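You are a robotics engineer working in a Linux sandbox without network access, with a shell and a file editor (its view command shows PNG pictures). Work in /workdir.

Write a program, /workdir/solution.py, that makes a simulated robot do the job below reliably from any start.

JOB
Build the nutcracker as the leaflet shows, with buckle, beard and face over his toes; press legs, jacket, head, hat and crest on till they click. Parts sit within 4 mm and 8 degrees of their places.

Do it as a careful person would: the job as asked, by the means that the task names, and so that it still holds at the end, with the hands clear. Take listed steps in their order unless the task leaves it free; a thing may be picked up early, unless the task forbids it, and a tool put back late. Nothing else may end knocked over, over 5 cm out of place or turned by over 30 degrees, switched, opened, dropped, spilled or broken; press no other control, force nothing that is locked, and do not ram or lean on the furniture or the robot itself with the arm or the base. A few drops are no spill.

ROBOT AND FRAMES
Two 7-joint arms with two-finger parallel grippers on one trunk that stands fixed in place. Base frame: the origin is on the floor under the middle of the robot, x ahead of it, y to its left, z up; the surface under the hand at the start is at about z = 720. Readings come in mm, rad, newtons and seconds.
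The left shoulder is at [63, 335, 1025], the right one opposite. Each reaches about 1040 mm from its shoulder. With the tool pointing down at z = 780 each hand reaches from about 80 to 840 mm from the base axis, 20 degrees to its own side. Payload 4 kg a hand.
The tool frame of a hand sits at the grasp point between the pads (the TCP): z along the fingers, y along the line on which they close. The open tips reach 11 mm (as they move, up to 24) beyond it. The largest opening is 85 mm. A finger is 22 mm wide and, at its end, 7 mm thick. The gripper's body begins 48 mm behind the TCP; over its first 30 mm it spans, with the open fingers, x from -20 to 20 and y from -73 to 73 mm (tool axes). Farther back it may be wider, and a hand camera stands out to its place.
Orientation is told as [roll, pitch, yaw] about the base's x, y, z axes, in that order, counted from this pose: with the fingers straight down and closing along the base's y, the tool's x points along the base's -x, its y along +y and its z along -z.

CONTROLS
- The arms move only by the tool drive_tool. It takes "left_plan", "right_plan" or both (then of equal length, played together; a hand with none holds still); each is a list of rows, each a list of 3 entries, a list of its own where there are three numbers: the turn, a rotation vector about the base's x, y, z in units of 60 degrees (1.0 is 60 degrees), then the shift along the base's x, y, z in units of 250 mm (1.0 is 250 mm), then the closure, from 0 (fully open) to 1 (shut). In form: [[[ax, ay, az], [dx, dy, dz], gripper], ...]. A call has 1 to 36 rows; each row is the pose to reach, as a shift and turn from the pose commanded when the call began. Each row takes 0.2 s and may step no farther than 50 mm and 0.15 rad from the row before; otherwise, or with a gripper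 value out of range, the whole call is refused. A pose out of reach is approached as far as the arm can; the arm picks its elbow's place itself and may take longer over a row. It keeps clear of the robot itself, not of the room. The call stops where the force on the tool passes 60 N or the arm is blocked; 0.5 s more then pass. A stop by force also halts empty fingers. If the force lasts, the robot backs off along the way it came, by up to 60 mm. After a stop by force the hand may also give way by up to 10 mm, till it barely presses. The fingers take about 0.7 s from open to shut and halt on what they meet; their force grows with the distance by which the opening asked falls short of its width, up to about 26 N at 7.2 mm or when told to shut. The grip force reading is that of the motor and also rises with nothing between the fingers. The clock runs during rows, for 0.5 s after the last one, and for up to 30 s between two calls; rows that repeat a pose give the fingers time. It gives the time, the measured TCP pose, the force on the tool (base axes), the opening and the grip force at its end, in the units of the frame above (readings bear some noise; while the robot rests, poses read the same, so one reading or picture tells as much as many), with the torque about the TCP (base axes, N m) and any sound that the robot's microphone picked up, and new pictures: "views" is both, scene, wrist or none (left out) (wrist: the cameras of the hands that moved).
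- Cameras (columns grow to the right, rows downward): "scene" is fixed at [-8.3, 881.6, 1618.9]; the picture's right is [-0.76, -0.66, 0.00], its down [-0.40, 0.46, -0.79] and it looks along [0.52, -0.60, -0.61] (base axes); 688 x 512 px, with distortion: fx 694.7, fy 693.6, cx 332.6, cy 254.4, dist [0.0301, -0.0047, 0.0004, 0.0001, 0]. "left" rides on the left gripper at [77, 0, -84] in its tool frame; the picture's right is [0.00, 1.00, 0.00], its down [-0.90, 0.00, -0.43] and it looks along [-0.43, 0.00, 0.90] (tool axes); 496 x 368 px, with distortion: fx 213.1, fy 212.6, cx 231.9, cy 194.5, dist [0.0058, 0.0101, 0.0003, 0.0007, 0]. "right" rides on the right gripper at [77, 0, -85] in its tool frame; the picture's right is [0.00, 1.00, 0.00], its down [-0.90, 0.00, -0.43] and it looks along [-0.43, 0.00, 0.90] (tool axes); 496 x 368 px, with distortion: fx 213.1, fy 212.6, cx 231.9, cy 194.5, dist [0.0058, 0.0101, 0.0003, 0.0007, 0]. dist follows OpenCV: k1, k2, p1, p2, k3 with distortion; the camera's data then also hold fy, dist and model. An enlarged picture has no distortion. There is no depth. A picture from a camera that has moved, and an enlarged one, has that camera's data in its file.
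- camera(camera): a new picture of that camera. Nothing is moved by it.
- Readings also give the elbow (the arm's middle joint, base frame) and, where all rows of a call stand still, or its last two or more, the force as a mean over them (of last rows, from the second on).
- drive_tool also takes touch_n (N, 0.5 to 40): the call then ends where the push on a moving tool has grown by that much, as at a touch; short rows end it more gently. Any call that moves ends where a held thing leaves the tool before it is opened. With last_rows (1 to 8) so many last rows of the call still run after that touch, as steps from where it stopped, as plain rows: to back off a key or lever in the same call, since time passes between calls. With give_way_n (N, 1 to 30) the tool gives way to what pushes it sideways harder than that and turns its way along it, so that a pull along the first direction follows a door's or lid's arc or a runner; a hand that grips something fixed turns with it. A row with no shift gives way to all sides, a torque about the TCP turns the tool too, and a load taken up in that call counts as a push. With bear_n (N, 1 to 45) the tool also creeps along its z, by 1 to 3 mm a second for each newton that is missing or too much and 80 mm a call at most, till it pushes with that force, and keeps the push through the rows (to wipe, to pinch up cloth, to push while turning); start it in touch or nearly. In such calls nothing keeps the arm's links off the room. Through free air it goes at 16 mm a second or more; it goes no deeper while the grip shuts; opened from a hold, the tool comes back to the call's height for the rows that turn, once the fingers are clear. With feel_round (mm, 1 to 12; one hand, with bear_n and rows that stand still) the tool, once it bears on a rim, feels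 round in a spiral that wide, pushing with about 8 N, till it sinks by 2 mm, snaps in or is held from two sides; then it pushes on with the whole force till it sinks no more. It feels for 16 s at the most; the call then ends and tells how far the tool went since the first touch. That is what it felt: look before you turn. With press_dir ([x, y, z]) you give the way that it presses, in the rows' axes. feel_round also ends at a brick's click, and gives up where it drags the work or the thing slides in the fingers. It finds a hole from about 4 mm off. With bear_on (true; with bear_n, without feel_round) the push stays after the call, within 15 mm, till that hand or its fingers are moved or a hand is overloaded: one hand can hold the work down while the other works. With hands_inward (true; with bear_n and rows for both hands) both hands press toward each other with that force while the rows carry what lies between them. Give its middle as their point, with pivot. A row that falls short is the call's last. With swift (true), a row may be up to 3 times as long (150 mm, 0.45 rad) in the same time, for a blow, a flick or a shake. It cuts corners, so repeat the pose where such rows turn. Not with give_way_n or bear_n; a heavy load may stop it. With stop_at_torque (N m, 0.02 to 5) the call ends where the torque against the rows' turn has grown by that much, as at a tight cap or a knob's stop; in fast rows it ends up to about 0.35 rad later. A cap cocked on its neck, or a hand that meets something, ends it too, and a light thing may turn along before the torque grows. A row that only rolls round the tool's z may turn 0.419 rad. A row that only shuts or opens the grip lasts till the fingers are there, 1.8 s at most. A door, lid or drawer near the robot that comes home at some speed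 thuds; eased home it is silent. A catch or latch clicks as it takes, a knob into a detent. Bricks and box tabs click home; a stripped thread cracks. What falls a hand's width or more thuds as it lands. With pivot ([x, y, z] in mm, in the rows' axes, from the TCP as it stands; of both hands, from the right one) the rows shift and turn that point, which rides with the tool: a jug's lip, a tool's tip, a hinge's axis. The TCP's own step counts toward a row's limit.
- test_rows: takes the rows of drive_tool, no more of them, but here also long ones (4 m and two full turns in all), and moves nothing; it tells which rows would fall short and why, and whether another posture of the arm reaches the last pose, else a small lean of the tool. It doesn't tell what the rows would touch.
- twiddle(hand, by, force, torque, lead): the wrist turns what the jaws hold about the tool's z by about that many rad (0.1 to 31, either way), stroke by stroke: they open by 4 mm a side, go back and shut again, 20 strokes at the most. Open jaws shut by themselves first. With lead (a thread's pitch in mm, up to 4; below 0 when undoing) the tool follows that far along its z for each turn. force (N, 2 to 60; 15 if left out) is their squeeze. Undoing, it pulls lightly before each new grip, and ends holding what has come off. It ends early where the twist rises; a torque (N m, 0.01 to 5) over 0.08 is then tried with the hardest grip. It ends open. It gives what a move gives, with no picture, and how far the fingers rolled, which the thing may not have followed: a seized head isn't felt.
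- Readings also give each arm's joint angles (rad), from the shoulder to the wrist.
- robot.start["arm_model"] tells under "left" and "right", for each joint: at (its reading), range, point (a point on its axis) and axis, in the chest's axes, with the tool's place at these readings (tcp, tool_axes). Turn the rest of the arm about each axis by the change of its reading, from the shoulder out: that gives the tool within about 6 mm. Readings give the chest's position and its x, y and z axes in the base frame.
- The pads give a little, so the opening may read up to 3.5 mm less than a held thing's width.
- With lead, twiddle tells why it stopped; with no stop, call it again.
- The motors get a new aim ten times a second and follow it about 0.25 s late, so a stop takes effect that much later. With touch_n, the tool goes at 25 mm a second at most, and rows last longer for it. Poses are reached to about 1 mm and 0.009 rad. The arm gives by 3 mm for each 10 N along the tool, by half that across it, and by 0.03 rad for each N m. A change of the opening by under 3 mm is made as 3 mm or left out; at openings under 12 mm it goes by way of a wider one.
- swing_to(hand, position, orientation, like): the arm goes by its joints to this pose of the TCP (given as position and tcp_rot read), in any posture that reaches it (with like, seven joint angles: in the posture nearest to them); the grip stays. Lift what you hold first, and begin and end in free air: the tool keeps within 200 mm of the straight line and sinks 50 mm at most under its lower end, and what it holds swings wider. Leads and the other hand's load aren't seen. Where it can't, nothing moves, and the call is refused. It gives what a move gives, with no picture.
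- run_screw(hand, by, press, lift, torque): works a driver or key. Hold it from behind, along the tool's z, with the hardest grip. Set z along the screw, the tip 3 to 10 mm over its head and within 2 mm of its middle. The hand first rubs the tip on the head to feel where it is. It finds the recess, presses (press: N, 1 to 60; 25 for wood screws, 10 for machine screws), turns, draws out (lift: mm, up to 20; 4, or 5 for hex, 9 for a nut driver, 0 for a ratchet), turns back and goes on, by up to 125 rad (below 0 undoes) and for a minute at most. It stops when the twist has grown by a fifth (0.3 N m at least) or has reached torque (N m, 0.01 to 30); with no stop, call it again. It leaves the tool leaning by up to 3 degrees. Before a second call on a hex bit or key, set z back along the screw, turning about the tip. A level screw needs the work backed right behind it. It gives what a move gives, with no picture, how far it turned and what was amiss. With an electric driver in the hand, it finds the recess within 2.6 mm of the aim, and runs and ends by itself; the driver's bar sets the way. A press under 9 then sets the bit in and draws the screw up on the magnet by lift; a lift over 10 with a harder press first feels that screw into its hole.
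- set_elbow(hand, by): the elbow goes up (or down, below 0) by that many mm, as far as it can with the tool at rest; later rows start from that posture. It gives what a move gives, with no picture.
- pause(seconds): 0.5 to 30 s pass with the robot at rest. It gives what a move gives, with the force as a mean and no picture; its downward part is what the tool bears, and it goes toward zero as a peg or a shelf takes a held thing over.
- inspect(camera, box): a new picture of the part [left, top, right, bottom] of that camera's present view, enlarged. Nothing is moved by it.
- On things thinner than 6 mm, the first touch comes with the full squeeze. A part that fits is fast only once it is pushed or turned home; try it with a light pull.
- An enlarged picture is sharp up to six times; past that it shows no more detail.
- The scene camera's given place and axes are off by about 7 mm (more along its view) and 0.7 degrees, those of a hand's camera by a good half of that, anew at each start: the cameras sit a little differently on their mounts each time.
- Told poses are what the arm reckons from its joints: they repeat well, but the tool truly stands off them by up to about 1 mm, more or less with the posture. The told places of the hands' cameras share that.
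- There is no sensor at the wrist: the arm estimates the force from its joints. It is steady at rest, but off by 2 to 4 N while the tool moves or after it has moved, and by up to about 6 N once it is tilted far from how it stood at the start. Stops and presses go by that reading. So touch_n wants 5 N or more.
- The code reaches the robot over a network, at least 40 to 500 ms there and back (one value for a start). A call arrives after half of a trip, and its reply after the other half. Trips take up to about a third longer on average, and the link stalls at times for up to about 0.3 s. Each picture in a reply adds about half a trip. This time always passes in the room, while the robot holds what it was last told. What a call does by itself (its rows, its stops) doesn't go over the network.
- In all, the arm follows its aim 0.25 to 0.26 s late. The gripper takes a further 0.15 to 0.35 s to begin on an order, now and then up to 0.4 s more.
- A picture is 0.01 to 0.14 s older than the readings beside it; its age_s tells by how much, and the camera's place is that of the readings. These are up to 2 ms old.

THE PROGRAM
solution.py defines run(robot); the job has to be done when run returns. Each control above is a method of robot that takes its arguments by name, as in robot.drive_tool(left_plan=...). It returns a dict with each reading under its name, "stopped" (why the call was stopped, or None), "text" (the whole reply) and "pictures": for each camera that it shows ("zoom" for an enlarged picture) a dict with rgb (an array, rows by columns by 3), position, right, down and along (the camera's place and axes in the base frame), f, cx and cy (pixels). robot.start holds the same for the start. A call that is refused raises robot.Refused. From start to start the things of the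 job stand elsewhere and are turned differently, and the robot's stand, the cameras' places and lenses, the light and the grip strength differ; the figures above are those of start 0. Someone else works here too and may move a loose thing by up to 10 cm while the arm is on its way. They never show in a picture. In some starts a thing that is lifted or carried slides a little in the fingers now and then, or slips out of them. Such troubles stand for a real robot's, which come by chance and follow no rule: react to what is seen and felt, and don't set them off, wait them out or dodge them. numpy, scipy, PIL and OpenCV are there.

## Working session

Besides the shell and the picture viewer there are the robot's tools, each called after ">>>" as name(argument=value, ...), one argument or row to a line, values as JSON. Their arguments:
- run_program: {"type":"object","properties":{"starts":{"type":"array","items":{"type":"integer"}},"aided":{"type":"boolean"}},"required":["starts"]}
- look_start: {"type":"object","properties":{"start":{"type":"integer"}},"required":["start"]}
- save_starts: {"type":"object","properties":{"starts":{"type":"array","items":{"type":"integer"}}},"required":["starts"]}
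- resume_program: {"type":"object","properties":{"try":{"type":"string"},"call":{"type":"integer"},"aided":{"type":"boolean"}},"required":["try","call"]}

Start 0 reads:
time: 0.0
left_position: [533.6, 395.8, 981.1]
left_tcp_rot: [0.0, -0.002, -0.002]
left_force: [0.0, 0.0, 0.0]
left_moment: [0.0, 0.0, 0.0]
left_finger_gap: 85.3
left_grip_force: 0.1
left_joint angles: [0.517, 0.644, 1.138, 1.51, -0.59, 1.365, -2.475]
left_elbow: [288.0, 210.9, 1358.0]
right_position: [532.6, -106.3, 1002.0]
right_tcp_rot: [0.002, -0.002, 0.0]
right_force: [0.0, 0.0, 0.0]
right_moment: [0.0, 0.0, 0.0]
right_finger_gap: 85.3
right_grip_force: 0.1
right_joint angles: [0.154, 0.599, -0.524, 1.251, 0.291, 1.363, 2.484]
right_elbow: [292.9, -300.1, 1373.9]
chest position: [-0.1, -0.0, 1024.7]
chest axes: [[1.0, 0.0, 0.0], [0.0, 1.0, 0.0], [0.0, 0.0, 1.0]]
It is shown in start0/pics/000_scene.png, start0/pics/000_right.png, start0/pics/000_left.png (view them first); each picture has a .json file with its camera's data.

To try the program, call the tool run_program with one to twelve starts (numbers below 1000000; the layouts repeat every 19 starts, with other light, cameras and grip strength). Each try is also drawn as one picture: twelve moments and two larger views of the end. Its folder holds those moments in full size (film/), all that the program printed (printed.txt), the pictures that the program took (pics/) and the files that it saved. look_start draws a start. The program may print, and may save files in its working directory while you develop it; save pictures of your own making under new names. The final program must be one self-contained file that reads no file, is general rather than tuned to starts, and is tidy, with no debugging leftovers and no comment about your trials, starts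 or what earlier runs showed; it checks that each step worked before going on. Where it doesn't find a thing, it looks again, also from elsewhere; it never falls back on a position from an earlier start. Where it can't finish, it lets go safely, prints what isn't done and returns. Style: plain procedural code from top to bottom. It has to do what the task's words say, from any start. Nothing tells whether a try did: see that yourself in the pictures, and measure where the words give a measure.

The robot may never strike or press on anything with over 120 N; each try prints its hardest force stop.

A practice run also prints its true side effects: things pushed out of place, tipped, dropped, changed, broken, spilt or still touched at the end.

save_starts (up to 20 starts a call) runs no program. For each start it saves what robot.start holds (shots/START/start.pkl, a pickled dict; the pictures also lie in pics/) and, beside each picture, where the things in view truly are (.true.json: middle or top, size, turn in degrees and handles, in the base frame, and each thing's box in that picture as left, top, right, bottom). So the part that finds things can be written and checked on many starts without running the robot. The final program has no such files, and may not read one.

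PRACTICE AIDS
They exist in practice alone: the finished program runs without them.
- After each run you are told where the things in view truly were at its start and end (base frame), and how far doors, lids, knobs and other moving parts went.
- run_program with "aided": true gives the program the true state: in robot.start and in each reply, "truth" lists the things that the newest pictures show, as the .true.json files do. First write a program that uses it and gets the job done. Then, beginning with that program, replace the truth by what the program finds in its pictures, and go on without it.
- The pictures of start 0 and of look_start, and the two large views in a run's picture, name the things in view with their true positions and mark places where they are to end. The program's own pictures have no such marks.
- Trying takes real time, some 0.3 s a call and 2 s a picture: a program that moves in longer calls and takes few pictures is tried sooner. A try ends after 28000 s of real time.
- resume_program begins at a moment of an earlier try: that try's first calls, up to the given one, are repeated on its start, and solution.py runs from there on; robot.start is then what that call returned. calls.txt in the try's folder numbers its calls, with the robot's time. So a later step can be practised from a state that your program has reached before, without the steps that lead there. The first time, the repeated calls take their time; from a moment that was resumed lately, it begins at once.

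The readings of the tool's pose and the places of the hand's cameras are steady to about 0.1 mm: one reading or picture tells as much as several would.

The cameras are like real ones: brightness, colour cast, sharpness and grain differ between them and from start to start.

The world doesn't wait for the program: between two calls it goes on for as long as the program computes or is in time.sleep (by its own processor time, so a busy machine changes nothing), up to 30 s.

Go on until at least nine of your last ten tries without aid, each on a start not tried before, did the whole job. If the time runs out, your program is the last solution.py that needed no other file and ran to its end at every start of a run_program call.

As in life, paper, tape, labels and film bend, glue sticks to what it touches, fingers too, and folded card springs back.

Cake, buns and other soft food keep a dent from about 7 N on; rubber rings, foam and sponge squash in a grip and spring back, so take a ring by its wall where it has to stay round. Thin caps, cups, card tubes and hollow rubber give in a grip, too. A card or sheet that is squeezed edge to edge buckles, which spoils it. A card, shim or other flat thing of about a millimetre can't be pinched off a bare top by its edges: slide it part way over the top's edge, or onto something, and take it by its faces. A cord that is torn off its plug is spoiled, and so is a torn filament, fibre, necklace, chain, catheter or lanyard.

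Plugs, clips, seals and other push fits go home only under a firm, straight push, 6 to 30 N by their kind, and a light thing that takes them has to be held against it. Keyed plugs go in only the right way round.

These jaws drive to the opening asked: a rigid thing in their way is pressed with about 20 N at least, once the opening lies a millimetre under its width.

```bash
cd /workdir; ls -laR . | head -50; cat start0/pics/*.json; nproc; free -g; python3 -c "import cv2, scipy, numpy; print(cv2.__version__, scipy.__version__, numpy.__version__)"
```

```text
.:
total 16
drwxr-xr-x  4 agent agent 4096 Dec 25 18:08 .
drwxr-xr-x 22 root  root  4096 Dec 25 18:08 ..
drwxr-xr-x  2 agent agent 4096 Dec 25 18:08 pics
drwxr-xr-x  3 agent agent 4096 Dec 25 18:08 start0

./pics:
total 8
drwxr-xr-x 2 agent agent 4096 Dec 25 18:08 .
drwxr-xr-x 4 agent agent 4096 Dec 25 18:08 ..

./start0:
total 12
drwxr-xr-x 3 agent agent 4096 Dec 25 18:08 .
drwxr-xr-x 4 agent agent 4096 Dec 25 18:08 ..
drwxr-xr-x 2 agent agent 4096 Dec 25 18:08 pics

./start0/pics:
total 980
drwxr-xr-x 2 agent agent   4096 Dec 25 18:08 .
drwxr-xr-x 3 agent agent   4096 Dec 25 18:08 ..
-rw-r--r-- 1 agent agent    272 Jan  1  1970 000_left.json
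-rw-r--r-- 1 agent agent 234223 Jan  1  1970 000_left.png
-rw-r--r-- 1 agent agent    273 Jan  1  1970 000_right.json
-rw-r--r-- 1 agent agent 244267 Jan  1  1970 000_right.png
-rw-r--r-- 1 agent agent    272 Jan  1  1970 000_scene.json
-rw-r--r-- 1 agent agent 495620 Jan  1  1970 000_scene.png
{"position": [457.1, 396.0, 1065.0], "right": [0.0009, 1.0, -0.0015], "down": [0.9022, -0.0002, 0.4313], "along": [0.4313, -0.0018, -0.9022], "f": 213.1, "cx": 231.9, "cy": 194.5, "fy": 212.6, "dist": [0.0058, 0.0101, 0.0003, 0.0007, 0], "model": "radial", "age_s": 0.027}{"position": [456.1, -106.7, 1087.1], "right": [-0.0003, 1.0, -0.0004], "down": [0.9023, 0.0005, 0.4311], "along": [0.4311, -0.0001, -0.9023], "f": 213.1, "cx": 231.9, "cy": 194.5, "fy": 212.6, "dist": [0.0058, 0.0101, 0.0003, 0.0007, 0], "model": "radial", "age_s": 0.044}{"position": [-8.3, 881.6, 1618.9], "right": [-0.755, -0.6557, 0.0], "down": [-0.3982, 0.4585, -0.7945], "along": [0.521, -0.5998, -0.6073], "f": 694.7, "cx": 332.6, "cy": 254.4, "fy": 693.6, "dist": [0.0301, -0.0047, 0.0004, 0.0001, 0], "model": "radial", "age_s": 0.048}2
               total        used        free      shared  buff/cache   available
Mem:               3           0           3           0           0           3
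Swap:              0           0           0
4.12.0 1.16.1 2.3.5
```

View /workdir/start0/pics/000_scene.png

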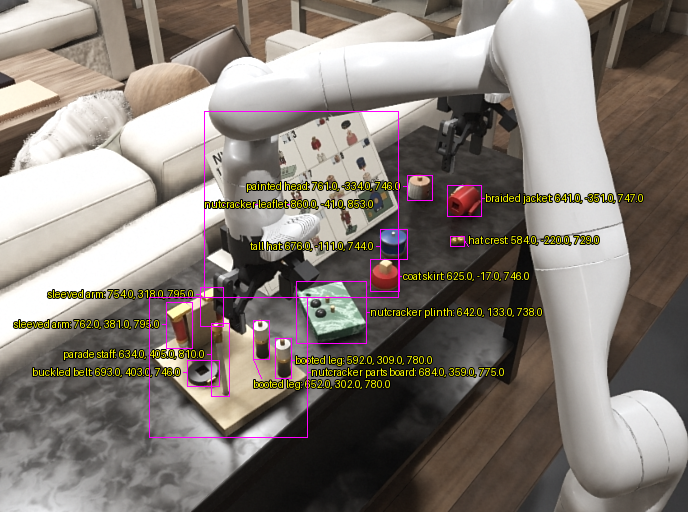

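View /workdir/start0/pics/000_right.png

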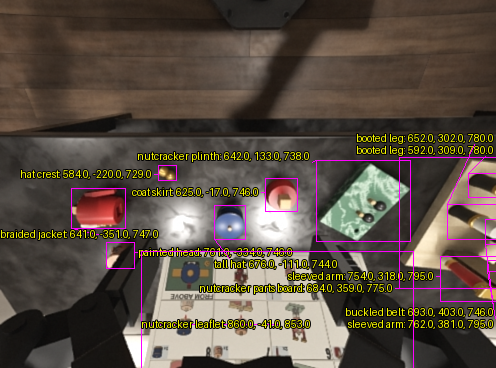

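View /workdir/start0/pics/000_left.png

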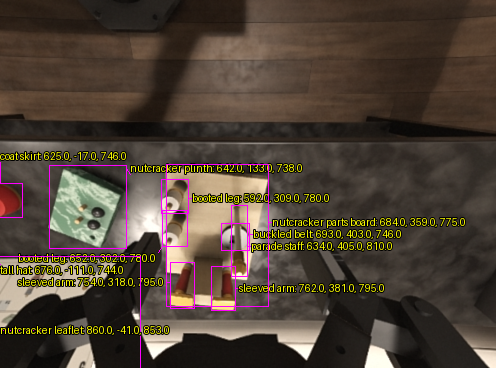

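>>> save_starts(
  starts=[0,1,2,3,4,5,6,7,8,9,10,11,12,13,14,15,16,17,18],
)

```text
shots/0: start.pkl, pics/000_scene.true.json, pics/000_right.true.json, pics/000_left.true.json
shots/1: start.pkl, pics/000_scene.true.json, pics/000_right.true.json, pics/000_left.true.json
shots/2: start.pkl, pics/000_scene.true.json, pics/000_right.true.json, pics/000_left.true.json
shots/3: start.pkl, pics/000_scene.true.json, pics/000_right.true.json, pics/000_left.true.json
shots/4: start.pkl, pics/000_scene.true.json, pics/000_right.true.json, pics/000_left.true.json
shots/5: start.pkl, pics/000_scene.true.json, pics/000_right.true.json, pics/000_left.true.json
shots/6: start.pkl, pics/000_scene.true.json, pics/000_right.true.json, pics/000_left.true.json
shots/7: start.pkl, pics/000_scene.true.json, pics/000_right.true.json, pics/000_left.true.json
shots/8: start.pkl, pics/000_scene.true.json, pics/000_right.true.json, pics/000_left.true.json
shots/9: start.pkl, pics/000_scene.true.json, pics/000_right.true.json, pics/000_left.true.json
shots/10: start.pkl, pics/000_scene.true.json, pics/000_right.true.json, pics/000_left.true.json
shots/11: start.pkl, pics/000_scene.true.json, pics/000_right.true.json, pics/000_left.true.json
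shots/12: start.pkl, pics/000_scene.true.json, pics/000_right.true.json, pics/000_left.true.json
shots/13: start.pkl, pics/000_scene.true.json, pics/000_right.true.json, pics/000_left.true.json
shots/14: start.pkl, pics/000_scene.true.json, pics/000_right.true.json, pics/000_left.true.json
shots/15: start.pkl, pics/000_scene.true.json, pics/000_right.true.json, pics/000_left.true.json
shots/16: start.pkl, pics/000_scene.true.json, pics/000_right.true.json, pics/000_left.true.json
shots/17: start.pkl, pics/000_scene.true.json, pics/000_right.true.json, pics/000_left.true.json
shots/18: start.pkl, pics/000_scene.true.json, pics/000_right.true.json, pics/000_left.true.json
```

```bash
cd /workdir; ls shots/0 shots/0/pics; cat shots/0/pics/000_scene.true.json; python3 -c "
import pickle
d=pickle.load(open('shots/0/start.pkl','rb'))
for k,v in d.items():
    if k!='pictures': print(k,':',v)
print({k:{a:(b if a!='rgb' else b.shape) for a,b in v.items()} for k,v in d['pictures'].items()})
"
```

```text
shots/0:
pics
start.pkl

shots/0/pics:
000_left.json
000_left.png
000_left.true.json
000_right.json
000_right.png
000_right.true.json
000_scene.json
000_scene.png
000_scene.true.json
{"time_s": 0.0, "things": [{"name": "nutcracker plinth", "centre": [642.0, 133.0, 738.0], "size": [130.0, 94.0, 37.0], "yaw": 151.0, "tilt": 0, "foot_top_z": [720.0, 757.0], "box": [296, 281, 366, 343]}, {"name": "coat skirt", "centre": [625.0, -17.0, 746.0], "size": [57.0, 57.0, 51.0], "yaw": 1.0, "tilt": 0, "foot_top_z": [720.0, 771.0], "box": [370, 259, 399, 291]}, {"name": "buckled belt", "centre": [693.0, 403.0, 746.0], "size": [52.0, 55.0, 11.0], "yaw": -97.0, "tilt": 0, "foot_top_z": [741.0, 752.0], "box": [187, 360, 219, 386]}, {"name": "sleeved arm", "centre": [754.0, 318.0, 795.0], "size":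 [38.0, 22.0, 83.0], "yaw": -97.0, "tilt": 3, "foot_top_z": [753.0, 838.0], "box": [200, 287, 223, 326]}, {"name": "sleeved arm", "centre": [762.0, 381.0, 795.0], "size": [38.0, 22.0, 83.0], "yaw": 83.0, "tilt": 3, "foot_top_z": [753.0, 838.0], "box": [166, 302, 192, 348]}, {"name": "parade staff", "centre": [634.0, 405.0, 810.0], "size": [18.0, 18.0, 171.0], "yaw": -97.0, "tilt": 0, "foot_top_z": [725.0, 896.0], "box": [211, 323, 229, 396]}, {"name": "booted leg", "centre": [592.0, 309.0, 780.0], "size": [26.0, 26.0, 79.0], "yaw": -97.0, "tilt": 0, "foot_top_z": [741.0, 820.0], "box": [275, 338, 291, 378]}, {"name": "booted leg", "centre": [652.0, 302.0, 780.0], "size": [26.0, 26.0, 79.0], "yaw": -97.0, "tilt": 0, "foot_top_z": [741.0, 820.0], "box": [253, 320, 269, 359]}, {"name": "braided jacket", "centre": [641.0, -351.0, 747.0], "size": [56.0, 75.0, 77.0], "yaw": 136.0, "tilt": 86, "foot_top_z": [714.0, 780.0], "box": [447, 185, 481, 216]}, {"name": "painted head", "centre": [761.0, -334.0, 746.0], "size": [48.0, 55.0, 53.0], "yaw": -55.0, "tilt": 0, "foot_top_z": [720.0, 773.0], "box": [407, 175, 432, 200]}, {"name": "tall hat", "centre": [676.0, -111.0, 744.0], "size": [56.0, 56.0, 49.0], "yaw": 117.0, "tilt": 0, "foot_top_z": [720.0, 769.0], "box": [380, 229, 407, 259]}, {"name": "hat crest", "centre": [584.0, -220.0, 729.0], "size": [19.0, 19.0, 28.0], "yaw": -123.0, "tilt": 88, "foot_top_z": [719.0, 739.0], "box": [450, 236, 464, 246]}, {"name": "nutcracker parts board", "centre": [684.0, 359.0, 775.0], "size": [170.0, 230.0, 110.0], "yaw": -97.0, "tilt": 0, "foot_top_z": [720.0, 830.0], "box": [149, 297, 307, 437]}, {"name": "nutcracker leaflet", "centre": [860.0, -41.0, 853.0], "size": [420.0, 193.0, 265.0], "yaw": -91.0, "tilt": 0, "foot_top_z": [720.0, 985.0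], "box": [204, 111, 398, 297]}]}stopped : None
text : time: 0.0
left_position: [533.6, 395.8, 981.1]
left_tcp_rot: [0.0, -0.002, -0.002]
left_force: [0.0, 0.0, 0.0]
left_moment: [0.0, 0.0, 0.0]
left_finger_gap: 85.3
left_grip_force: 0.1
left_joint angles: [0.517, 0.644, 1.138, 1.51, -0.59, 1.365, -2.475]
left_elbow: [288.0, 210.9, 1358.0]
right_position: [532.6, -106.3, 1002.0]
right_tcp_rot: [0.002, -0.002, 0.0]
right_force: [0.0, 0.0, 0.0]
right_moment: [0.0, 0.0, 0.0]
right_finger_gap: 85.3
right_grip_force: 0.1
right_joint angles: [0.154, 0.599, -0.524, 1.251, 0.291, 1.363, 2.484]
right_elbow: [292.9, -300.1, 1373.9]
chest position: [-0.1, -0.0, 1024.7]
chest axes: [[1.0, 0.0, 0.0], [0.0, 1.0, 0.0], [0.0, 0.0, 1.0]]
time : 0.0
left_position : [533.6, 395.8, 981.1]
left_tcp_rot : [0.0, -0.002, -0.002]
left_force : [0.0, 0.0, 0.0]
left_moment : [0.0, 0.0, 0.0]
left_finger_gap : 85.3
left_grip_force : 0.1
left_joint angles : [0.517, 0.644, 1.138, 1.51, -0.59, 1.365, -2.475]
left_elbow : [288.0, 210.9, 1358.0]
right_position : [532.6, -106.3, 1002.0]
right_tcp_rot : [0.002, -0.002, 0.0]
right_force : [0.0, 0.0, 0.0]
right_moment : [0.0, 0.0, 0.0]
right_finger_gap : 85.3
right_grip_force : 0.1
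right_joint angles : [0.154, 0.599, -0.524, 1.251, 0.291, 1.363, 2.484]
right_elbow : [292.9, -300.1, 1373.9]
chest position : [-0.1, -0.0, 1024.7]
chest axes : [[1.0, 0.0, 0.0], [0.0, 1.0, 0.0], [0.0, 0.0, 1.0]]
arm_model : {'left': {'at': [0.51644, 0.64368, 1.13761, 1.50988, -0.59027, 1.36572, -2.47558], 'range': [[-3.05433, 3.05433], [-2.19911, 2.19911], [-3.05433, 3.05433], [0.03491, 2.53073], [-3.05433, 3.05433], [-2.04204, 2.04204], [-3.05433, 3.05433]], 'point': [[60.0, 330.0, -128.4], [62.7, 334.7, 0.0], [175.6, 277.9, 168.3], [288.1, 210.9, 333.1], [451.4, 332.3, 287.4], [533.1, 396.1, 265.9], [533.4, 396.0, 98.5]], 'axis': [[0.0, 0.0, -1.0], [0.4938, 0.8696, 0.0], [0.5218, -0.2963, 0.7999], [-0.4241, 0.7236, 0.5446], [0.7706, 0.6042, -0.2027], [-0.6171, 0.7869, -0.0005], [0.0011, 0.0002, -1.0]], 'slides': [False, False, False, False, False, False, False], 'tcp': [533.6, 396.0, -43.6], 'tool_axes': [[-1.0, 0.0009, -0.0011], [0.0009, 1.0, 0.0002], [0.0011, 0.0002, -1.0]]}, 'right': {'at': [0.15324, 0.59865, -0.5229, 1.2521, 0.2913, 1.3631, 2.48308], 'range': [[-3.05433, 3.05433], [-2.19911, 2.19911], [-3.05433, 3.05433], [0.03491, 2.53073], [-3.05433, 3.05433], [-2.04204, 2.04204], [-3.05433, 3.05433]], 'point': [[60.0, -330.0, -128.4], [60.8, -335.3, 0.0], [179.0, -323.5, 173.8], [292.7, -300.4, 349.4], [450.5, -170.4, 308.5], [532.4, -106.8, 286.8], [532.5, -106.4, 119.4]], 'axis': [[0.0, 0.0, 1.0], [-0.1526, 0.9883, 0.0], [-0.5569, -0.086, -0.8261], [-0.5399, 0.7933, 0.2814], [-0.7739, -0.5993, 0.2047], [-0.6123, 0.7907, 0.0003], [-0.001, -0.0011, 1.0]], 'slides': [False, False, False, False, False, False, False], 'tcp': [532.6, -106.3, -22.7], 'tool_axes': [[-1.0, -0.0004, -0.001], [-0.0004, 1.0, 0.0011], [0.001, 0.0011, -1.0]]}}
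{'scene': {'position': array([  -8.3,  881.6, 1618.9]), 'right': array([-0.755 , -0.6557,  0.    ]), 'down': array([-0.3982,  0.4585, -0.7945]), 'along': array([ 0.521 , -0.5998, -0.6073]), 'f': 694.7, 'cx': 332.6, 'cy': 254.4, 'fy': 693.6, 'dist': array([ 0.0301, -0.0047,  0.0004,  0.0001,  0.    ]), 'model': 'radial', 'age_s': 0.048, 'rgb': (512, 688, 3)}, 'right': {'position': array([ 456.1, -106.7, 1087.1]), 'right': array([-3.e-04,  1.e+00, -4.e-04]), 'down': array([9.023e-01, 5.000e-04, 4.311e-01]), 'along': array([ 4.311e-01, -1.000e-04, -9.023e-01]), 'f': 213.1, 'cx': 231.9, 'cy': 194.5, 'fy': 212.6, 'dist': array([0.0058, 0.0101, 0.0003, 0.0007, 0.    ]), 'model': 'radial', 'age_s': 0.044, 'rgb': (368, 496, 3)}, 'left': {'position': array([ 457.1,  396. , 1065. ]), 'right': array([ 9.0e-04,  1.0e+00, -1.5e-03]), 'down': array([ 9.022e-01, -2.000e-04,  4.313e-01]), 'along': array([ 0.4313, -0.0018, -0.9022]), 'f': 213.1, 'cx': 231.9, 'cy': 194.5, 'fy': 212.6, 'dist': array([0.0058, 0.0101, 0.0003, 0.0007, 0.    ]), 'model': 'radial', 'age_s': 0.027, 'rgb': (368, 496, 3)}}
```

View /workdir/shots/0/pics/000_scene.png

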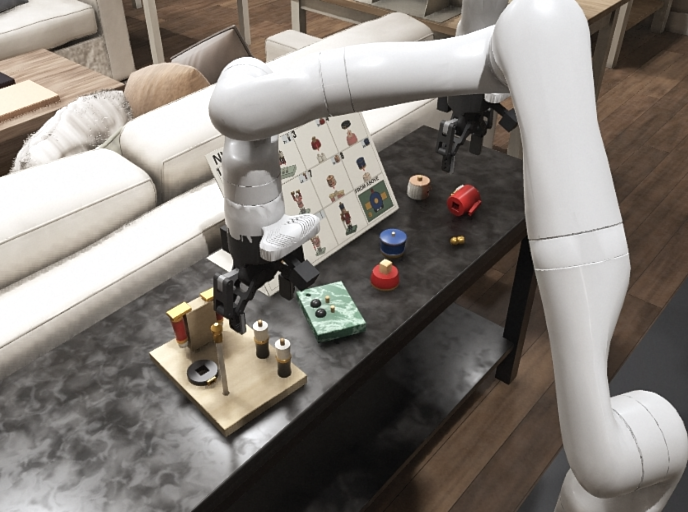

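```bash
cd /workdir; python3 -c "
import json,pickle
for s in range(19):
    T={}
    for c in ['scene','left','right']:
        d=json.load(open(f'shots/{s}/pics/000_{c}.true.json'))
        for t in d['things']:
            T[(t['name'],tuple(t['centre']))]=t
    st=pickle.load(open(f'shots/{s}/start.pkl','rb'))
    print('START',s,st['left_position'],st['right_position'],st['chest position'],st['pictures']['scene']['position'])
    for k in sorted(T):
        t=T[k]; print('   ',t['name'],t['centre'],t['size'],t['yaw'],t['tilt'],t['foot_top_z'])
" > layouts.txt; head -120 layouts.txt
python3 -c "
from PIL import Image
for k in range(0,19,6):
    W=Image.new('RGB',(688*3,512*2))
    for i in range(6):
        if k+i<19: W.paste(Image.open(f'shots/{k+i}/pics/000_scene.png'),((i%3)*688,(i//3)*512))
    W.save(f'/tmp/sheet{k}.png')
"
```

```text
START 0 [533.6, 395.8, 981.1] [532.6, -106.3, 1002.0] [-0.1, -0.0, 1024.7] [  -8.3  881.6 1618.9]
    booted leg [592.0, 309.0, 780.0] [26.0, 26.0, 79.0] -97.0 0 [741.0, 820.0]
    booted leg [652.0, 302.0, 780.0] [26.0, 26.0, 79.0] -97.0 0 [741.0, 820.0]
    braided jacket [641.0, -351.0, 747.0] [56.0, 75.0, 77.0] 136.0 86 [714.0, 780.0]
    buckled belt [693.0, 403.0, 746.0] [52.0, 55.0, 11.0] -97.0 0 [741.0, 752.0]
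    coat skirt [625.0, -17.0, 746.0] [57.0, 57.0, 51.0] 1.0 0 [720.0, 771.0]
    hat crest [584.0, -220.0, 729.0] [19.0, 19.0, 28.0] -123.0 88 [719.0, 739.0]
    nutcracker leaflet [860.0, -41.0, 853.0] [420.0, 193.0, 265.0] -91.0 0 [720.0, 985.0]
    nutcracker parts board [684.0, 359.0, 775.0] [170.0, 230.0, 110.0] -97.0 0 [720.0, 830.0]
    nutcracker plinth [642.0, 133.0, 738.0] [130.0, 94.0, 37.0] 151.0 0 [720.0, 757.0]
    painted head [761.0, -334.0, 746.0] [48.0, 55.0, 53.0] -55.0 0 [720.0, 773.0]
    parade staff [634.0, 405.0, 810.0] [18.0, 18.0, 171.0] -97.0 0 [725.0, 896.0]
    sleeved arm [754.0, 318.0, 795.0] [38.0, 22.0, 83.0] -97.0 3 [753.0, 838.0]
    sleeved arm [762.0, 381.0, 795.0] [38.0, 22.0, 83.0] 83.0 3 [753.0, 838.0]
    tall hat [676.0, -111.0, 744.0] [56.0, 56.0, 49.0] 117.0 0 [720.0, 769.0]
START 1 [555.2, 408.6, 985.2] [456.4, -55.2, 973.7] [0.0, -0.0, 1024.7] [-343.9 1696.6 2024.2]
    booted leg [588.0, 375.0, 780.0] [26.0, 26.0, 79.0] -83.0 0 [741.0, 820.0]
    booted leg [648.0, 383.0, 780.0] [26.0, 26.0, 79.0] -83.0 0 [741.0, 820.0]
    braided jacket [875.0, -240.0, 747.0] [56.0, 75.0, 77.0] -23.0 86 [714.0, 780.0]
    buckled belt [664.0, 490.0, 746.0] [52.0, 55.0, 11.0] -83.0 0 [741.0, 752.0]
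    coat skirt [694.0, -16.0, 746.0] [57.0, 57.0, 51.0] 64.0 0 [720.0, 771.0]
    hat crest [759.0, -179.0, 729.0] [19.0, 19.0, 28.0] -132.0 88 [719.0, 739.0]
    nutcracker parts board [665.0, 445.0, 775.0] [170.0, 230.0, 110.0] -83.0 0 [720.0, 830.0]
    nutcracker plinth [658.0, 146.0, 738.0] [130.0, 94.0, 37.0] -90.0 0 [720.0, 757.0]
    painted head [595.0, -302.0, 746.0] [48.0, 55.0, 53.0] 147.0 0 [720.0, 773.0]
    parade staff [606.0, 478.0, 810.0] [18.0, 18.0, 171.0] -83.0 0 [725.0, 896.0]
    sleeved arm [736.0, 486.0, 795.0] [38.0, 22.0, 83.0] 97.0 3 [753.0, 838.0]
    sleeved arm [744.0, 423.0, 795.0] [38.0, 22.0, 83.0] -83.0 3 [753.0, 838.0]
    tall hat [594.0, -20.0, 744.0] [56.0, 56.0, 49.0] 95.0 0 [720.0, 769.0]
START 2 [486.1, 241.8, 1028.1] [506.3, -197.7, 1026.5] [-0.1, 0.2, 1024.9] [ -31.9  862.2 2119.4]
    booted leg [634.0, 191.0, 780.0] [26.0, 26.0, 79.0] -70.0 0 [741.0, 820.0]
    booted leg [690.0, 211.0, 780.0] [26.0, 26.0, 79.0] -70.0 0 [741.0, 820.0]
    braided jacket [791.0, -387.0, 747.0] [56.0, 75.0, 77.0] 75.0 86 [714.0, 780.0]
    buckled belt [681.0, 320.0, 746.0] [52.0, 55.0, 11.0] -70.0 0 [741.0, 752.0]
    coat skirt [670.0, -231.0, 746.0] [57.0, 57.0, 51.0] 24.0 0 [720.0, 771.0]
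    hat crest [605.0, -466.0, 729.0] [19.0, 19.0, 28.0] -8.0 88 [719.0, 739.0]
    nutcracker leaflet [850.0, -78.0, 853.0] [420.0, 193.0, 265.0] -91.0 0 [720.0, 985.0]
    nutcracker parts board [693.0, 276.0, 775.0] [170.0, 230.0, 110.0] -70.0 0 [720.0, 830.0]
    nutcracker plinth [649.0, -31.0, 738.0] [130.0, 94.0, 37.0] 141.0 0 [720.0, 757.0]
    painted head [603.0, -345.0, 746.0] [48.0, 55.0, 53.0] -59.0 0 [720.0, 773.0]
    parade staff [628.0, 295.0, 810.0] [18.0, 18.0, 171.0] -70.0 0 [725.0, 896.0]
    sleeved arm [752.0, 331.0, 795.0] [38.0, 22.0, 83.0] 110.0 3 [753.0, 838.0]
    sleeved arm [774.0, 272.0, 795.0] [38.0, 22.0, 83.0] -70.0 3 [753.0, 838.0]
    tall hat [687.0, -443.0, 744.0] [56.0, 56.0, 49.0] 168.0 0 [720.0, 769.0]
START 3 [485.3, 245.2, 1056.3] [444.0, -120.2, 1055.7] [-0.0, -0.1, 1024.9] [ 278.4 -688.  1393. ]
    booted leg [634.0, 268.0, 780.0] [26.0, 26.0, 79.0] -96.0 0 [741.0, 820.0]
    booted leg [693.0, 261.0, 780.0] [26.0, 26.0, 79.0] -96.0 0 [741.0, 820.0]
    braided jacket [577.0, -205.0, 758.0] [56.0, 75.0, 77.0] -90.0 0 [720.0, 797.0]
    buckled belt [733.0, 363.0, 746.0] [52.0, 55.0, 11.0] -96.0 0 [741.0, 752.0]
    coat skirt [643.0, -105.0, 746.0] [57.0, 57.0, 51.0] 15.0 0 [720.0, 771.0]
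    hat crest [608.0, -292.0, 729.0] [19.0, 19.0, 28.0] -170.0 88 [719.0, 739.0]
    nutcracker parts board [725.0, 318.0, 775.0] [170.0, 230.0, 110.0] -96.0 0 [720.0, 830.0]
    nutcracker plinth [640.0, 36.0, 738.0] [130.0, 94.0, 37.0] 61.0 0 [720.0, 757.0]
    painted head [669.0, -366.0, 746.0] [48.0, 55.0, 53.0] -129.0 0 [720.0, 773.0]
    parade staff [674.0, 364.0, 810.0] [18.0, 18.0, 171.0] -96.0 0 [725.0, 896.0]
    sleeved arm [796.0, 279.0, 795.0] [38.0, 22.0, 83.0] -96.0 3 [753.0, 838.0]
    sleeved arm [803.0, 342.0, 795.0] [38.0, 22.0, 83.0] 84.0 3 [753.0, 838.0]
    tall hat [778.0, -337.0, 744.0] [56.0, 56.0, 49.0] -108.0 0 [720.0, 769.0]
START 4 [456.3, 295.1, 1060.9] [537.3, -79.0, 1000.0] [-0.1, -0.0, 1024.8] [ 268.4  720.  1428.5]
    booted leg [604.0, 344.0, 780.0] [26.0, 26.0, 79.0] -85.0 0 [741.0, 820.0]
    booted leg [664.0, 350.0, 780.0] [26.0, 26.0, 79.0] -85.0 0 [741.0, 820.0]
    braided jacket [592.0, -128.0, 747.0] [56.0, 75.0, 77.0] -118.0 86 [714.0, 780.0]
    buckled belt [682.0, 457.0, 746.0] [52.0, 55.0, 11.0] -85.0 0 [741.0, 752.0]
    coat skirt [682.0, -10.0, 746.0] [57.0, 57.0, 51.0] -165.0 0 [720.0, 771.0]
    hat crest [879.0, -201.0, 729.0] [19.0, 19.0, 28.0] -175.0 88 [719.0, 739.0]
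    nutcracker leaflet [860.0, 60.0, 853.0] [420.0, 193.0, 265.0] -86.0 0 [720.0, 985.0]
    nutcracker parts board [683.0, 412.0, 775.0] [170.0, 230.0, 110.0] -85.0 0 [720.0, 830.0]
    nutcracker plinth [679.0, 127.0, 738.0] [130.0, 94.0, 37.0] 82.0 0 [720.0, 757.0]
    painted head [818.0, -272.0, 746.0] [48.0, 55.0, 53.0] 3.0 0 [720.0, 773.0]
    parade staff [624.0, 447.0, 810.0] [18.0, 18.0, 171.0] -85.0 0 [725.0, 896.0]
    sleeved arm [755.0, 451.0, 795.0] [38.0, 22.0, 83.0] 95.0 3 [753.0, 838.0]
    sleeved arm [761.0, 388.0, 795.0] [38.0, 22.0, 83.0] -85.0 3 [753.0, 838.0]
    tall hat [689.0, -169.0, 744.0] [56.0, 56.0, 49.0] 83.0 0 [720.0, 769.0]
START 5 [491.1, 389.6, 1072.5] [447.0, -107.6, 1062.9] [-0.1, -0.2, 1024.9] [-214.3 1155.1 1780. ]
    booted leg [575.0, 283.0, 780.0] [26.0, 26.0, 79.0] -90.0 0 [741.0, 820.0]
    booted leg [635.0, 282.0, 780.0] [26.0, 26.0, 79.0] -90.0 0 [741.0, 820.0]
    braided jacket [621.0, -408.0, 747.0] [56.0, 75.0, 77.0] -157.0 86 [714.0, 780.0]
    buckled belt [664.0, 387.0, 746.0] [52.0, 55.0, 11.0] -90.0 0 [741.0, 752.0]
    coat skirt [707.0, -48.0, 746.0] [57.0, 57.0, 51.0] -92.0 0 [720.0, 771.0]
    hat crest [675.0, -292.0, 729.0] [19.0, 19.0, 28.0] 64.0 88 [719.0, 739.0]
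    nutcracker parts board [660.0, 342.0, 775.0] [170.0, 230.0, 110.0] -90.0 0 [720.0, 830.0]
    nutcracker plinth [653.0, 155.0, 738.0] [130.0, 94.0, 37.0] 93.0 0 [720.0, 757.0]
    painted head [624.0, -92.0, 746.0] [48.0, 55.0, 53.0] -108.0 0 [720.0, 773.0]
    parade staff [605.0, 383.0, 810.0] [18.0, 18.0, 171.0] -90.0 0 [725.0, 896.0]
    sleeved arm [735.0, 311.0, 795.0] [38.0, 22.0, 83.0] -90.0 3 [753.0, 838.0]
    sleeved arm [735.0, 374.0, 795.0] [38.0, 22.0, 83.0] 90.0 3 [753.0, 838.0]
    tall hat [798.0, -313.0, 744.0] [56.0, 56.0, 49.0] 137.0 0 [720.0, 769.0]
START 6 [558.8, 448.4, 981.2] [445.1, -115.5, 1044.6] [-0.1, -0.1, 1024.9] [ 167.   777.6 1399.9]
    booted leg [591.0, 423.0, 780.0] [26.0, 26.0, 79.0] -100.0 0 [741.0, 820.0]
    booted leg [650.0, 412.0, 780.0] [26.0, 26.0, 79.0] -100.0 0 [741.0, 820.0]
    braided jacket [669.0, -176.0, 747.0] [56.0, 75.0, 77.0] 101.0 86 [714.0, 780.0]
    buckled belt [697.0, 510.0, 746.0] [52.0, 55.0, 11.0] -100.0 0 [741.0, 752.0]
    coat skirt [635.0, -15.0, 746.0] [57.0, 57.0, 51.0] -122.0 0 [720.0, 771.0]
    hat crest [697.0, -346.0, 729.0] [19.0, 19.0, 28.0] -153.0 88 [719.0, 739.0]
    nutcracker parts board [685.0, 467.0, 775.0] [170.0, 230.0, 110.0] -100.0 0 [720.0, 830.0]
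    nutcracker plinth [640.0, 123.0, 738.0] [130.0, 94.0, 37.0] 113.0 0 [720.0, 757.0]
    painted head [562.0, -283.0, 746.0] [48.0, 55.0, 53.0] -160.0 0 [720.0, 773.0]
    parade staff [638.0, 516.0, 810.0] [18.0, 18.0, 171.0] -100.0 0 [725.0, 896.0]
    sleeved arm [753.0, 422.0, 795.0] [38.0, 22.0, 83.0] -100.0 3 [753.0, 838.0]
    sleeved arm [765.0, 485.0, 795.0] [38.0, 22.0, 83.0] 80.0 3 [753.0, 838.0]
    tall hat [810.0, -160.0, 744.0] [56.0, 56.0, 49.0] -115.0 0 [720.0, 769.0]
START 7 [537.7, 280.3, 983.3] [509.8, -189.7, 1008.6] [0.1, 0.2, 1024.7] [  54.6  719.2 1228. ]
    booted leg [592.0, 339.0, 780.0] [26.0, 26.0, 79.0] -106.0 0 [741.0, 820.0]
    booted leg [650.0, 322.0, 780.0] [26.0, 26.0, 79.0] -106.0 0 [741.0, 820.0]
    braided jacket [662.0, -110.0, 747.0] [56.0, 75.0, 77.0] 118.0 86 [714.0, 780.0]
    buckled belt [706.0, 415.0, 746.0] [52.0, 55.0, 11.0] -106.0 0 [741.0, 752.0]
    coat skirt [666.0, -279.0, 746.0] [57.0, 57.0, 51.0] -128.0 0 [720.0, 771.0]
    hat crest [751.0, -387.0, 729.0] [19.0, 19.0, 28.0] 22.0 88 [719.0, 739.0]
    nutcracker parts board [690.0, 373.0, 775.0] [170.0, 230.0, 110.0] -106.0 0 [720.0, 830.0]
    nutcracker plinth [667.0, 135.0, 738.0] [130.0, 94.0, 37.0] -64.0 0 [720.0, 757.0]
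    painted head [703.0, -470.0, 746.0] [48.0, 55.0, 53.0] 43.0 0 [720.0, 773.0]
    parade staff [649.0, 427.0, 810.0] [18.0, 18.0, 171.0] -106.0 0 [725.0, 896.0]
    sleeved arm [754.0, 322.0, 795.0] [38.0, 22.0, 83.0] -106.0 3 [753.0, 838.0]
    sleeved arm [771.0, 383.0, 795.0] [38.0, 22.0, 83.0] 74.0 3 [753.0, 838.0]
    tall hat [778.0, -299.0, 744.0] [56.0, 56.0, 49.0] -56.0 0 [720.0, 769.0]
START 8 [490.8, 331.5, 983.7] [454.4, -68.7, 1061.4] [-0.1, -0.1, 1024.7] [ 161.1 -681.4 1149.4]
    booted leg [583.0, 356.0, 780.0] [26.0, 26.0, 79.0] -85.0 0 [741.0, 820.0]
    booted leg [643.0, 362.0, 780.0] [26.0, 26.0, 79.0] -85.0 0 [741.0, 820.0]
    braided jacket [575.0, -185.0, 747.0] [56.0, 75.0, 77.0] 115.0 86 [714.0, 780.0]
    buckled belt [661.0, 469.0, 746.0] [52.0, 55.0, 11.0] -85.0 0 [741.0, 752.0]
```

View /tmp/sheet0.png

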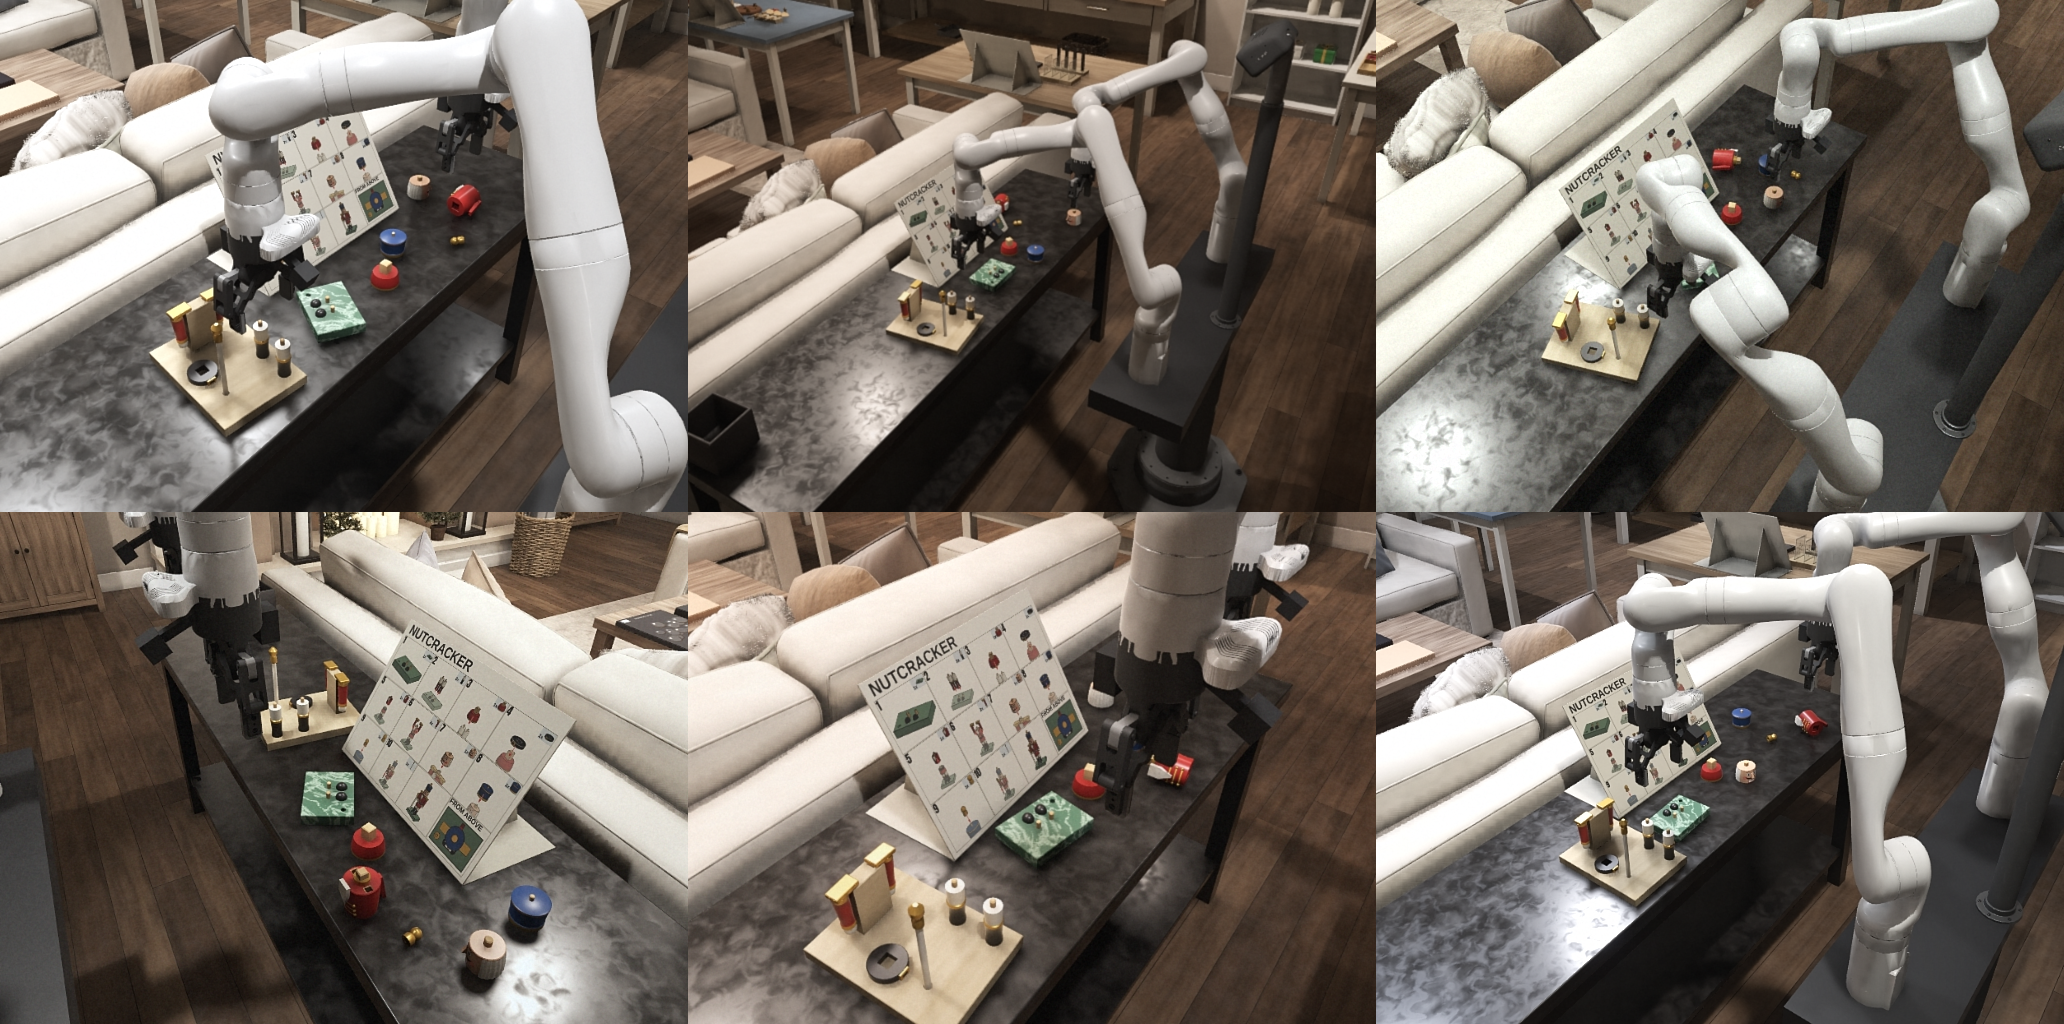

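```bash
cd /workdir; for n in "braided jacket" "hat crest" "painted head" "tall hat" "coat skirt" "plinth" "leaflet" "parts board"; do echo "== $n"; grep "$n" layouts.txt | sed -e "s/.*$n//" -e 's/\.0//g' | awk '{printf "%s%s%s y%s t%s | ", $1,$2,$3,$7,$8} END {print ""}'; done; grep -v -e START -e "booted" -e jacket -e belt -e skirt -e crest -e nutcracker -e head -e staff -e arm -e "tall hat" layouts.txt; grep START layouts.txt
```

```text
== braided jacket
[641,-351,747] y136 t86 | [875,-240,747] y-23 t86 | [791,-387,747] y75 t86 | [577,-205,758] y-90 t0 | [592,-128,747] y-118 t86 | [621,-408,747] y-157 t86 | [669,-176,747] y101 t86 | [662,-110,747] y118 t86 | [575,-185,747] y115 t86 | [703,-365,747] y94 t86 | [874,-242,747] y-126 t86 | [587,-72,747] y69 t86 | [718,-390,747] y-139 t86 | [629,-111,747] y-122 t86 | [585,-245,747] y96 t86 | [586,-237,747] y119 t86 | [614,-361,747] y96 t86 | [602,-208,758] y-107 t0 | [606,-224,747] y25 t86 | 
== hat crest
[584,-220,729] y-123 t88 | [759,-179,729] y-132 t88 | [605,-466,729] y-8 t88 | [608,-292,729] y-170 t88 | [879,-201,729] y-175 t88 | [675,-292,729] y64 t88 | [697,-346,729] y-153 t88 | [751,-387,729] y22 t88 | [745,-239,729] y-142 t88 | [643,-240,729] y-90 t88 | [806,-181,729] y100 t88 | [717,-82,729] y27 t88 | [825,-320,729] y174 t88 | [768,-290,729] y163 t88 | [737,-258,729] y9 t88 | [704,-118,729] y-76 t88 | [694,7,729] y164 t88 | [799,-387,729] y-129 t88 | [643,-142,729] y25 t88 | 
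== painted head
[761,-334,746] y-55 t0 | [595,-302,746] y147 t0 | [603,-345,746] y-59 t0 | [669,-366,746] y-129 t0 | [818,-272,746] y3 t0 | [624,-92,746] y-108 t0 | [562,-283,746] y-160 t0 | [703,-470,746] y43 t0 | [613,-313,746] y147 t0 | [587,-158,746] y113 t0 | [668,-250,746] y-44 t0 | [671,-228,746] y-58 t0 | [662,-160,746] y75 t0 | [601,-353,746] y139 t0 | [643,-409,746] y2 t0 | [683,-338,746] y-18 t0 | [637,-97,746] y-9 t0 | [725,-239,746] y126 t0 | [692,-378,746] y-19 t0 | 
== tall hat
[676,-111,744] y117 t0 | [594,-20,744] y95 t0 | [687,-443,744] y168 t0 | [778,-337,744] y-108 t0 | [689,-169,744] y83 t0 | [798,-313,744] y137 t0 | [810,-160,744] y-115 t0 | [778,-299,744] y-56 t0 | [576,-12,744] y66 t0 | [697,-144,744] y170 t0 | [681,-75,744] y28 t0 | [836,-210,744] y-105 t0 | [808,-234,744] y14 t0 | [630,-204,744] y-115 t0 | [897,-294,744] y-66 t0 | [634,-120,744] y-62 t0 | [845,-217,744] y76 t0 | [841,-242,744] y-165 t0 | [781,-247,744] y-37 t0 | 
== coat skirt
[625,-17,746] y1 t0 | [694,-16,746] y64 t0 | [670,-231,746] y24 t0 | [643,-105,746] y15 t0 | [682,-10,746] y-165 t0 | [707,-48,746] y-92 t0 | [635,-15,746] y-122 t0 | [666,-279,746] y-128 t0 | [906,-220,746] y13 t0 | [798,-258,746] y172 t0 | [570,-130,746] y-141 t0 | [702,21,746] y-63 t0 | [615,196,746] y-77 t0 | [723,-174,746] y-2 t0 | [672,-127,746] y-20 t0 | [765,-437,746] y30 t0 | [687,82,746] y-117 t0 | [612,-113,746] y102 t0 | [620,-35,746] y-86 t0 | 
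== plinth
[642,133,738] y151 t0 | [658,146,738] y-90 t0 | [649,-31,738] y141 t0 | [640,36,738] y61 t0 | [679,127,738] y82 t0 | [653,155,738] y93 t0 | [640,123,738] y113 t0 | [667,135,738] y-64 t0 | [641,129,738] y24 t0 | [646,75,738] y4 t0 | [646,93,738] y68 t0 | [651,182,738] y-96 t0 | [664,26,738] y-81 t0 | [654,76,738] y41 t0 | [646,34,738] y-140 t0 | [627,18,738] y-117 t0 | [636,218,738] y-15 t0 | [632,140,738] y-110 t0 | [652,159,738] y163 t0 | 
== leaflet
[860,-41,853] y-91 t0 | [850,-78,853] y-91 t0 | [860,60,853] y-86 t0 | [869,-38,853] y-89 t0 | 
== parts board
[684,359,775] y-97 t0 | [665,445,775] y-83 t0 | [693,276,775] y-70 t0 | [725,318,775] y-96 t0 | [683,412,775] y-85 t0 | [660,342,775] y-90 t0 | [685,467,775] y-100 t0 | [690,373,775] y-106 t0 | [662,424,775] y-85 t0 | [700,391,775] y-98 t0 | [686,443,775] y-92 t0 | [673,470,775] y-78 t0 | [695,384,775] y-82 t0 | [702,358,775] y-81 t0 | [704,369,775] y-96 t0 | [770,326,775] y-106 t0 | [700,439,775] y-105 t0 | [662,401,775] y-96 t0 | 
START 0 [533.6, 395.8, 981.1] [532.6, -106.3, 1002.0] [-0.1, -0.0, 1024.7] [  -8.3  881.6 1618.9]
START 1 [555.2, 408.6, 985.2] [456.4, -55.2, 973.7] [0.0, -0.0, 1024.7] [-343.9 1696.6 2024.2]
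START 2 [486.1, 241.8, 1028.1] [506.3, -197.7, 1026.5] [-0.1, 0.2, 1024.9] [ -31.9  862.2 2119.4]
START 3 [485.3, 245.2, 1056.3] [444.0, -120.2, 1055.7] [-0.0, -0.1, 1024.9] [ 278.4 -688.  1393. ]
START 4 [456.3, 295.1, 1060.9] [537.3, -79.0, 1000.0] [-0.1, -0.0, 1024.8] [ 268.4  720.  1428.5]
START 5 [491.1, 389.6, 1072.5] [447.0, -107.6, 1062.9] [-0.1, -0.2, 1024.9] [-214.3 1155.1 1780. ]
START 6 [558.8, 448.4, 981.2] [445.1, -115.5, 1044.6] [-0.1, -0.1, 1024.9] [ 167.   777.6 1399.9]
START 7 [537.7, 280.3, 983.3] [509.8, -189.7, 1008.6] [0.1, 0.2, 1024.7] [  54.6  719.2 1228. ]
START 8 [490.8, 331.5, 983.7] [454.4, -68.7, 1061.4] [-0.1, -0.1, 1024.7] [ 161.1 -681.4 1149.4]
START 9 [429.4, 333.1, 1065.2] [372.5, -53.0, 1031.3] [-0.1, -0.0, 1024.8] [ 307.4 -685.4 1456.4]
START 10 [503.7, 374.6, 1024.4] [456.6, -53.0, 974.0] [0.1, -0.0, 1024.8] [ -19.1 -768.6 2145.2]
START 11 [549.2, 468.5, 989.3] [373.8, -38.7, 1040.0] [0.1, 0.1, 1024.8] [-182.5  885.4 1509.6]
START 12 [477.2, 260.1, 1023.5] [451.7, -84.9, 1047.6] [-0.0, -0.1, 1024.9] [ 129.8 -631.4 1380.1]
START 13 [542.4, 286.6, 1007.7] [524.4, -141.0, 970.9] [0.0, -0.1, 1024.8] [ 302.1  816.7 1254.5]
START 14 [559.2, 309.8, 994.2] [449.5, -96.6, 1046.4] [0.0, 0.0, 1024.8] [ 172.   706.4 1847.1]
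START 15 [490.8, 233.8, 1024.9] [443.4, -121.7, 1044.2] [0.1, 0.1, 1024.8] [ 159.8 -959.3 1694.1]
START 16 [527.7, 471.1, 1031.7] [376.3, 9.9, 1048.6] [0.0, -0.1, 1024.8] [ 207.6 -538.9 1531.8]
START 17 [526.8, 340.0, 1017.9] [455.1, -66.0, 1031.0] [0.0, -0.0, 1024.9] [  -72.7 -1012.6  1269. ]
START 18 [447.9, 307.0, 1055.9] [445.0, -115.0, 1069.5] [0.0, 0.1, 1024.7] [  17.4  753.8 1078.1]
```

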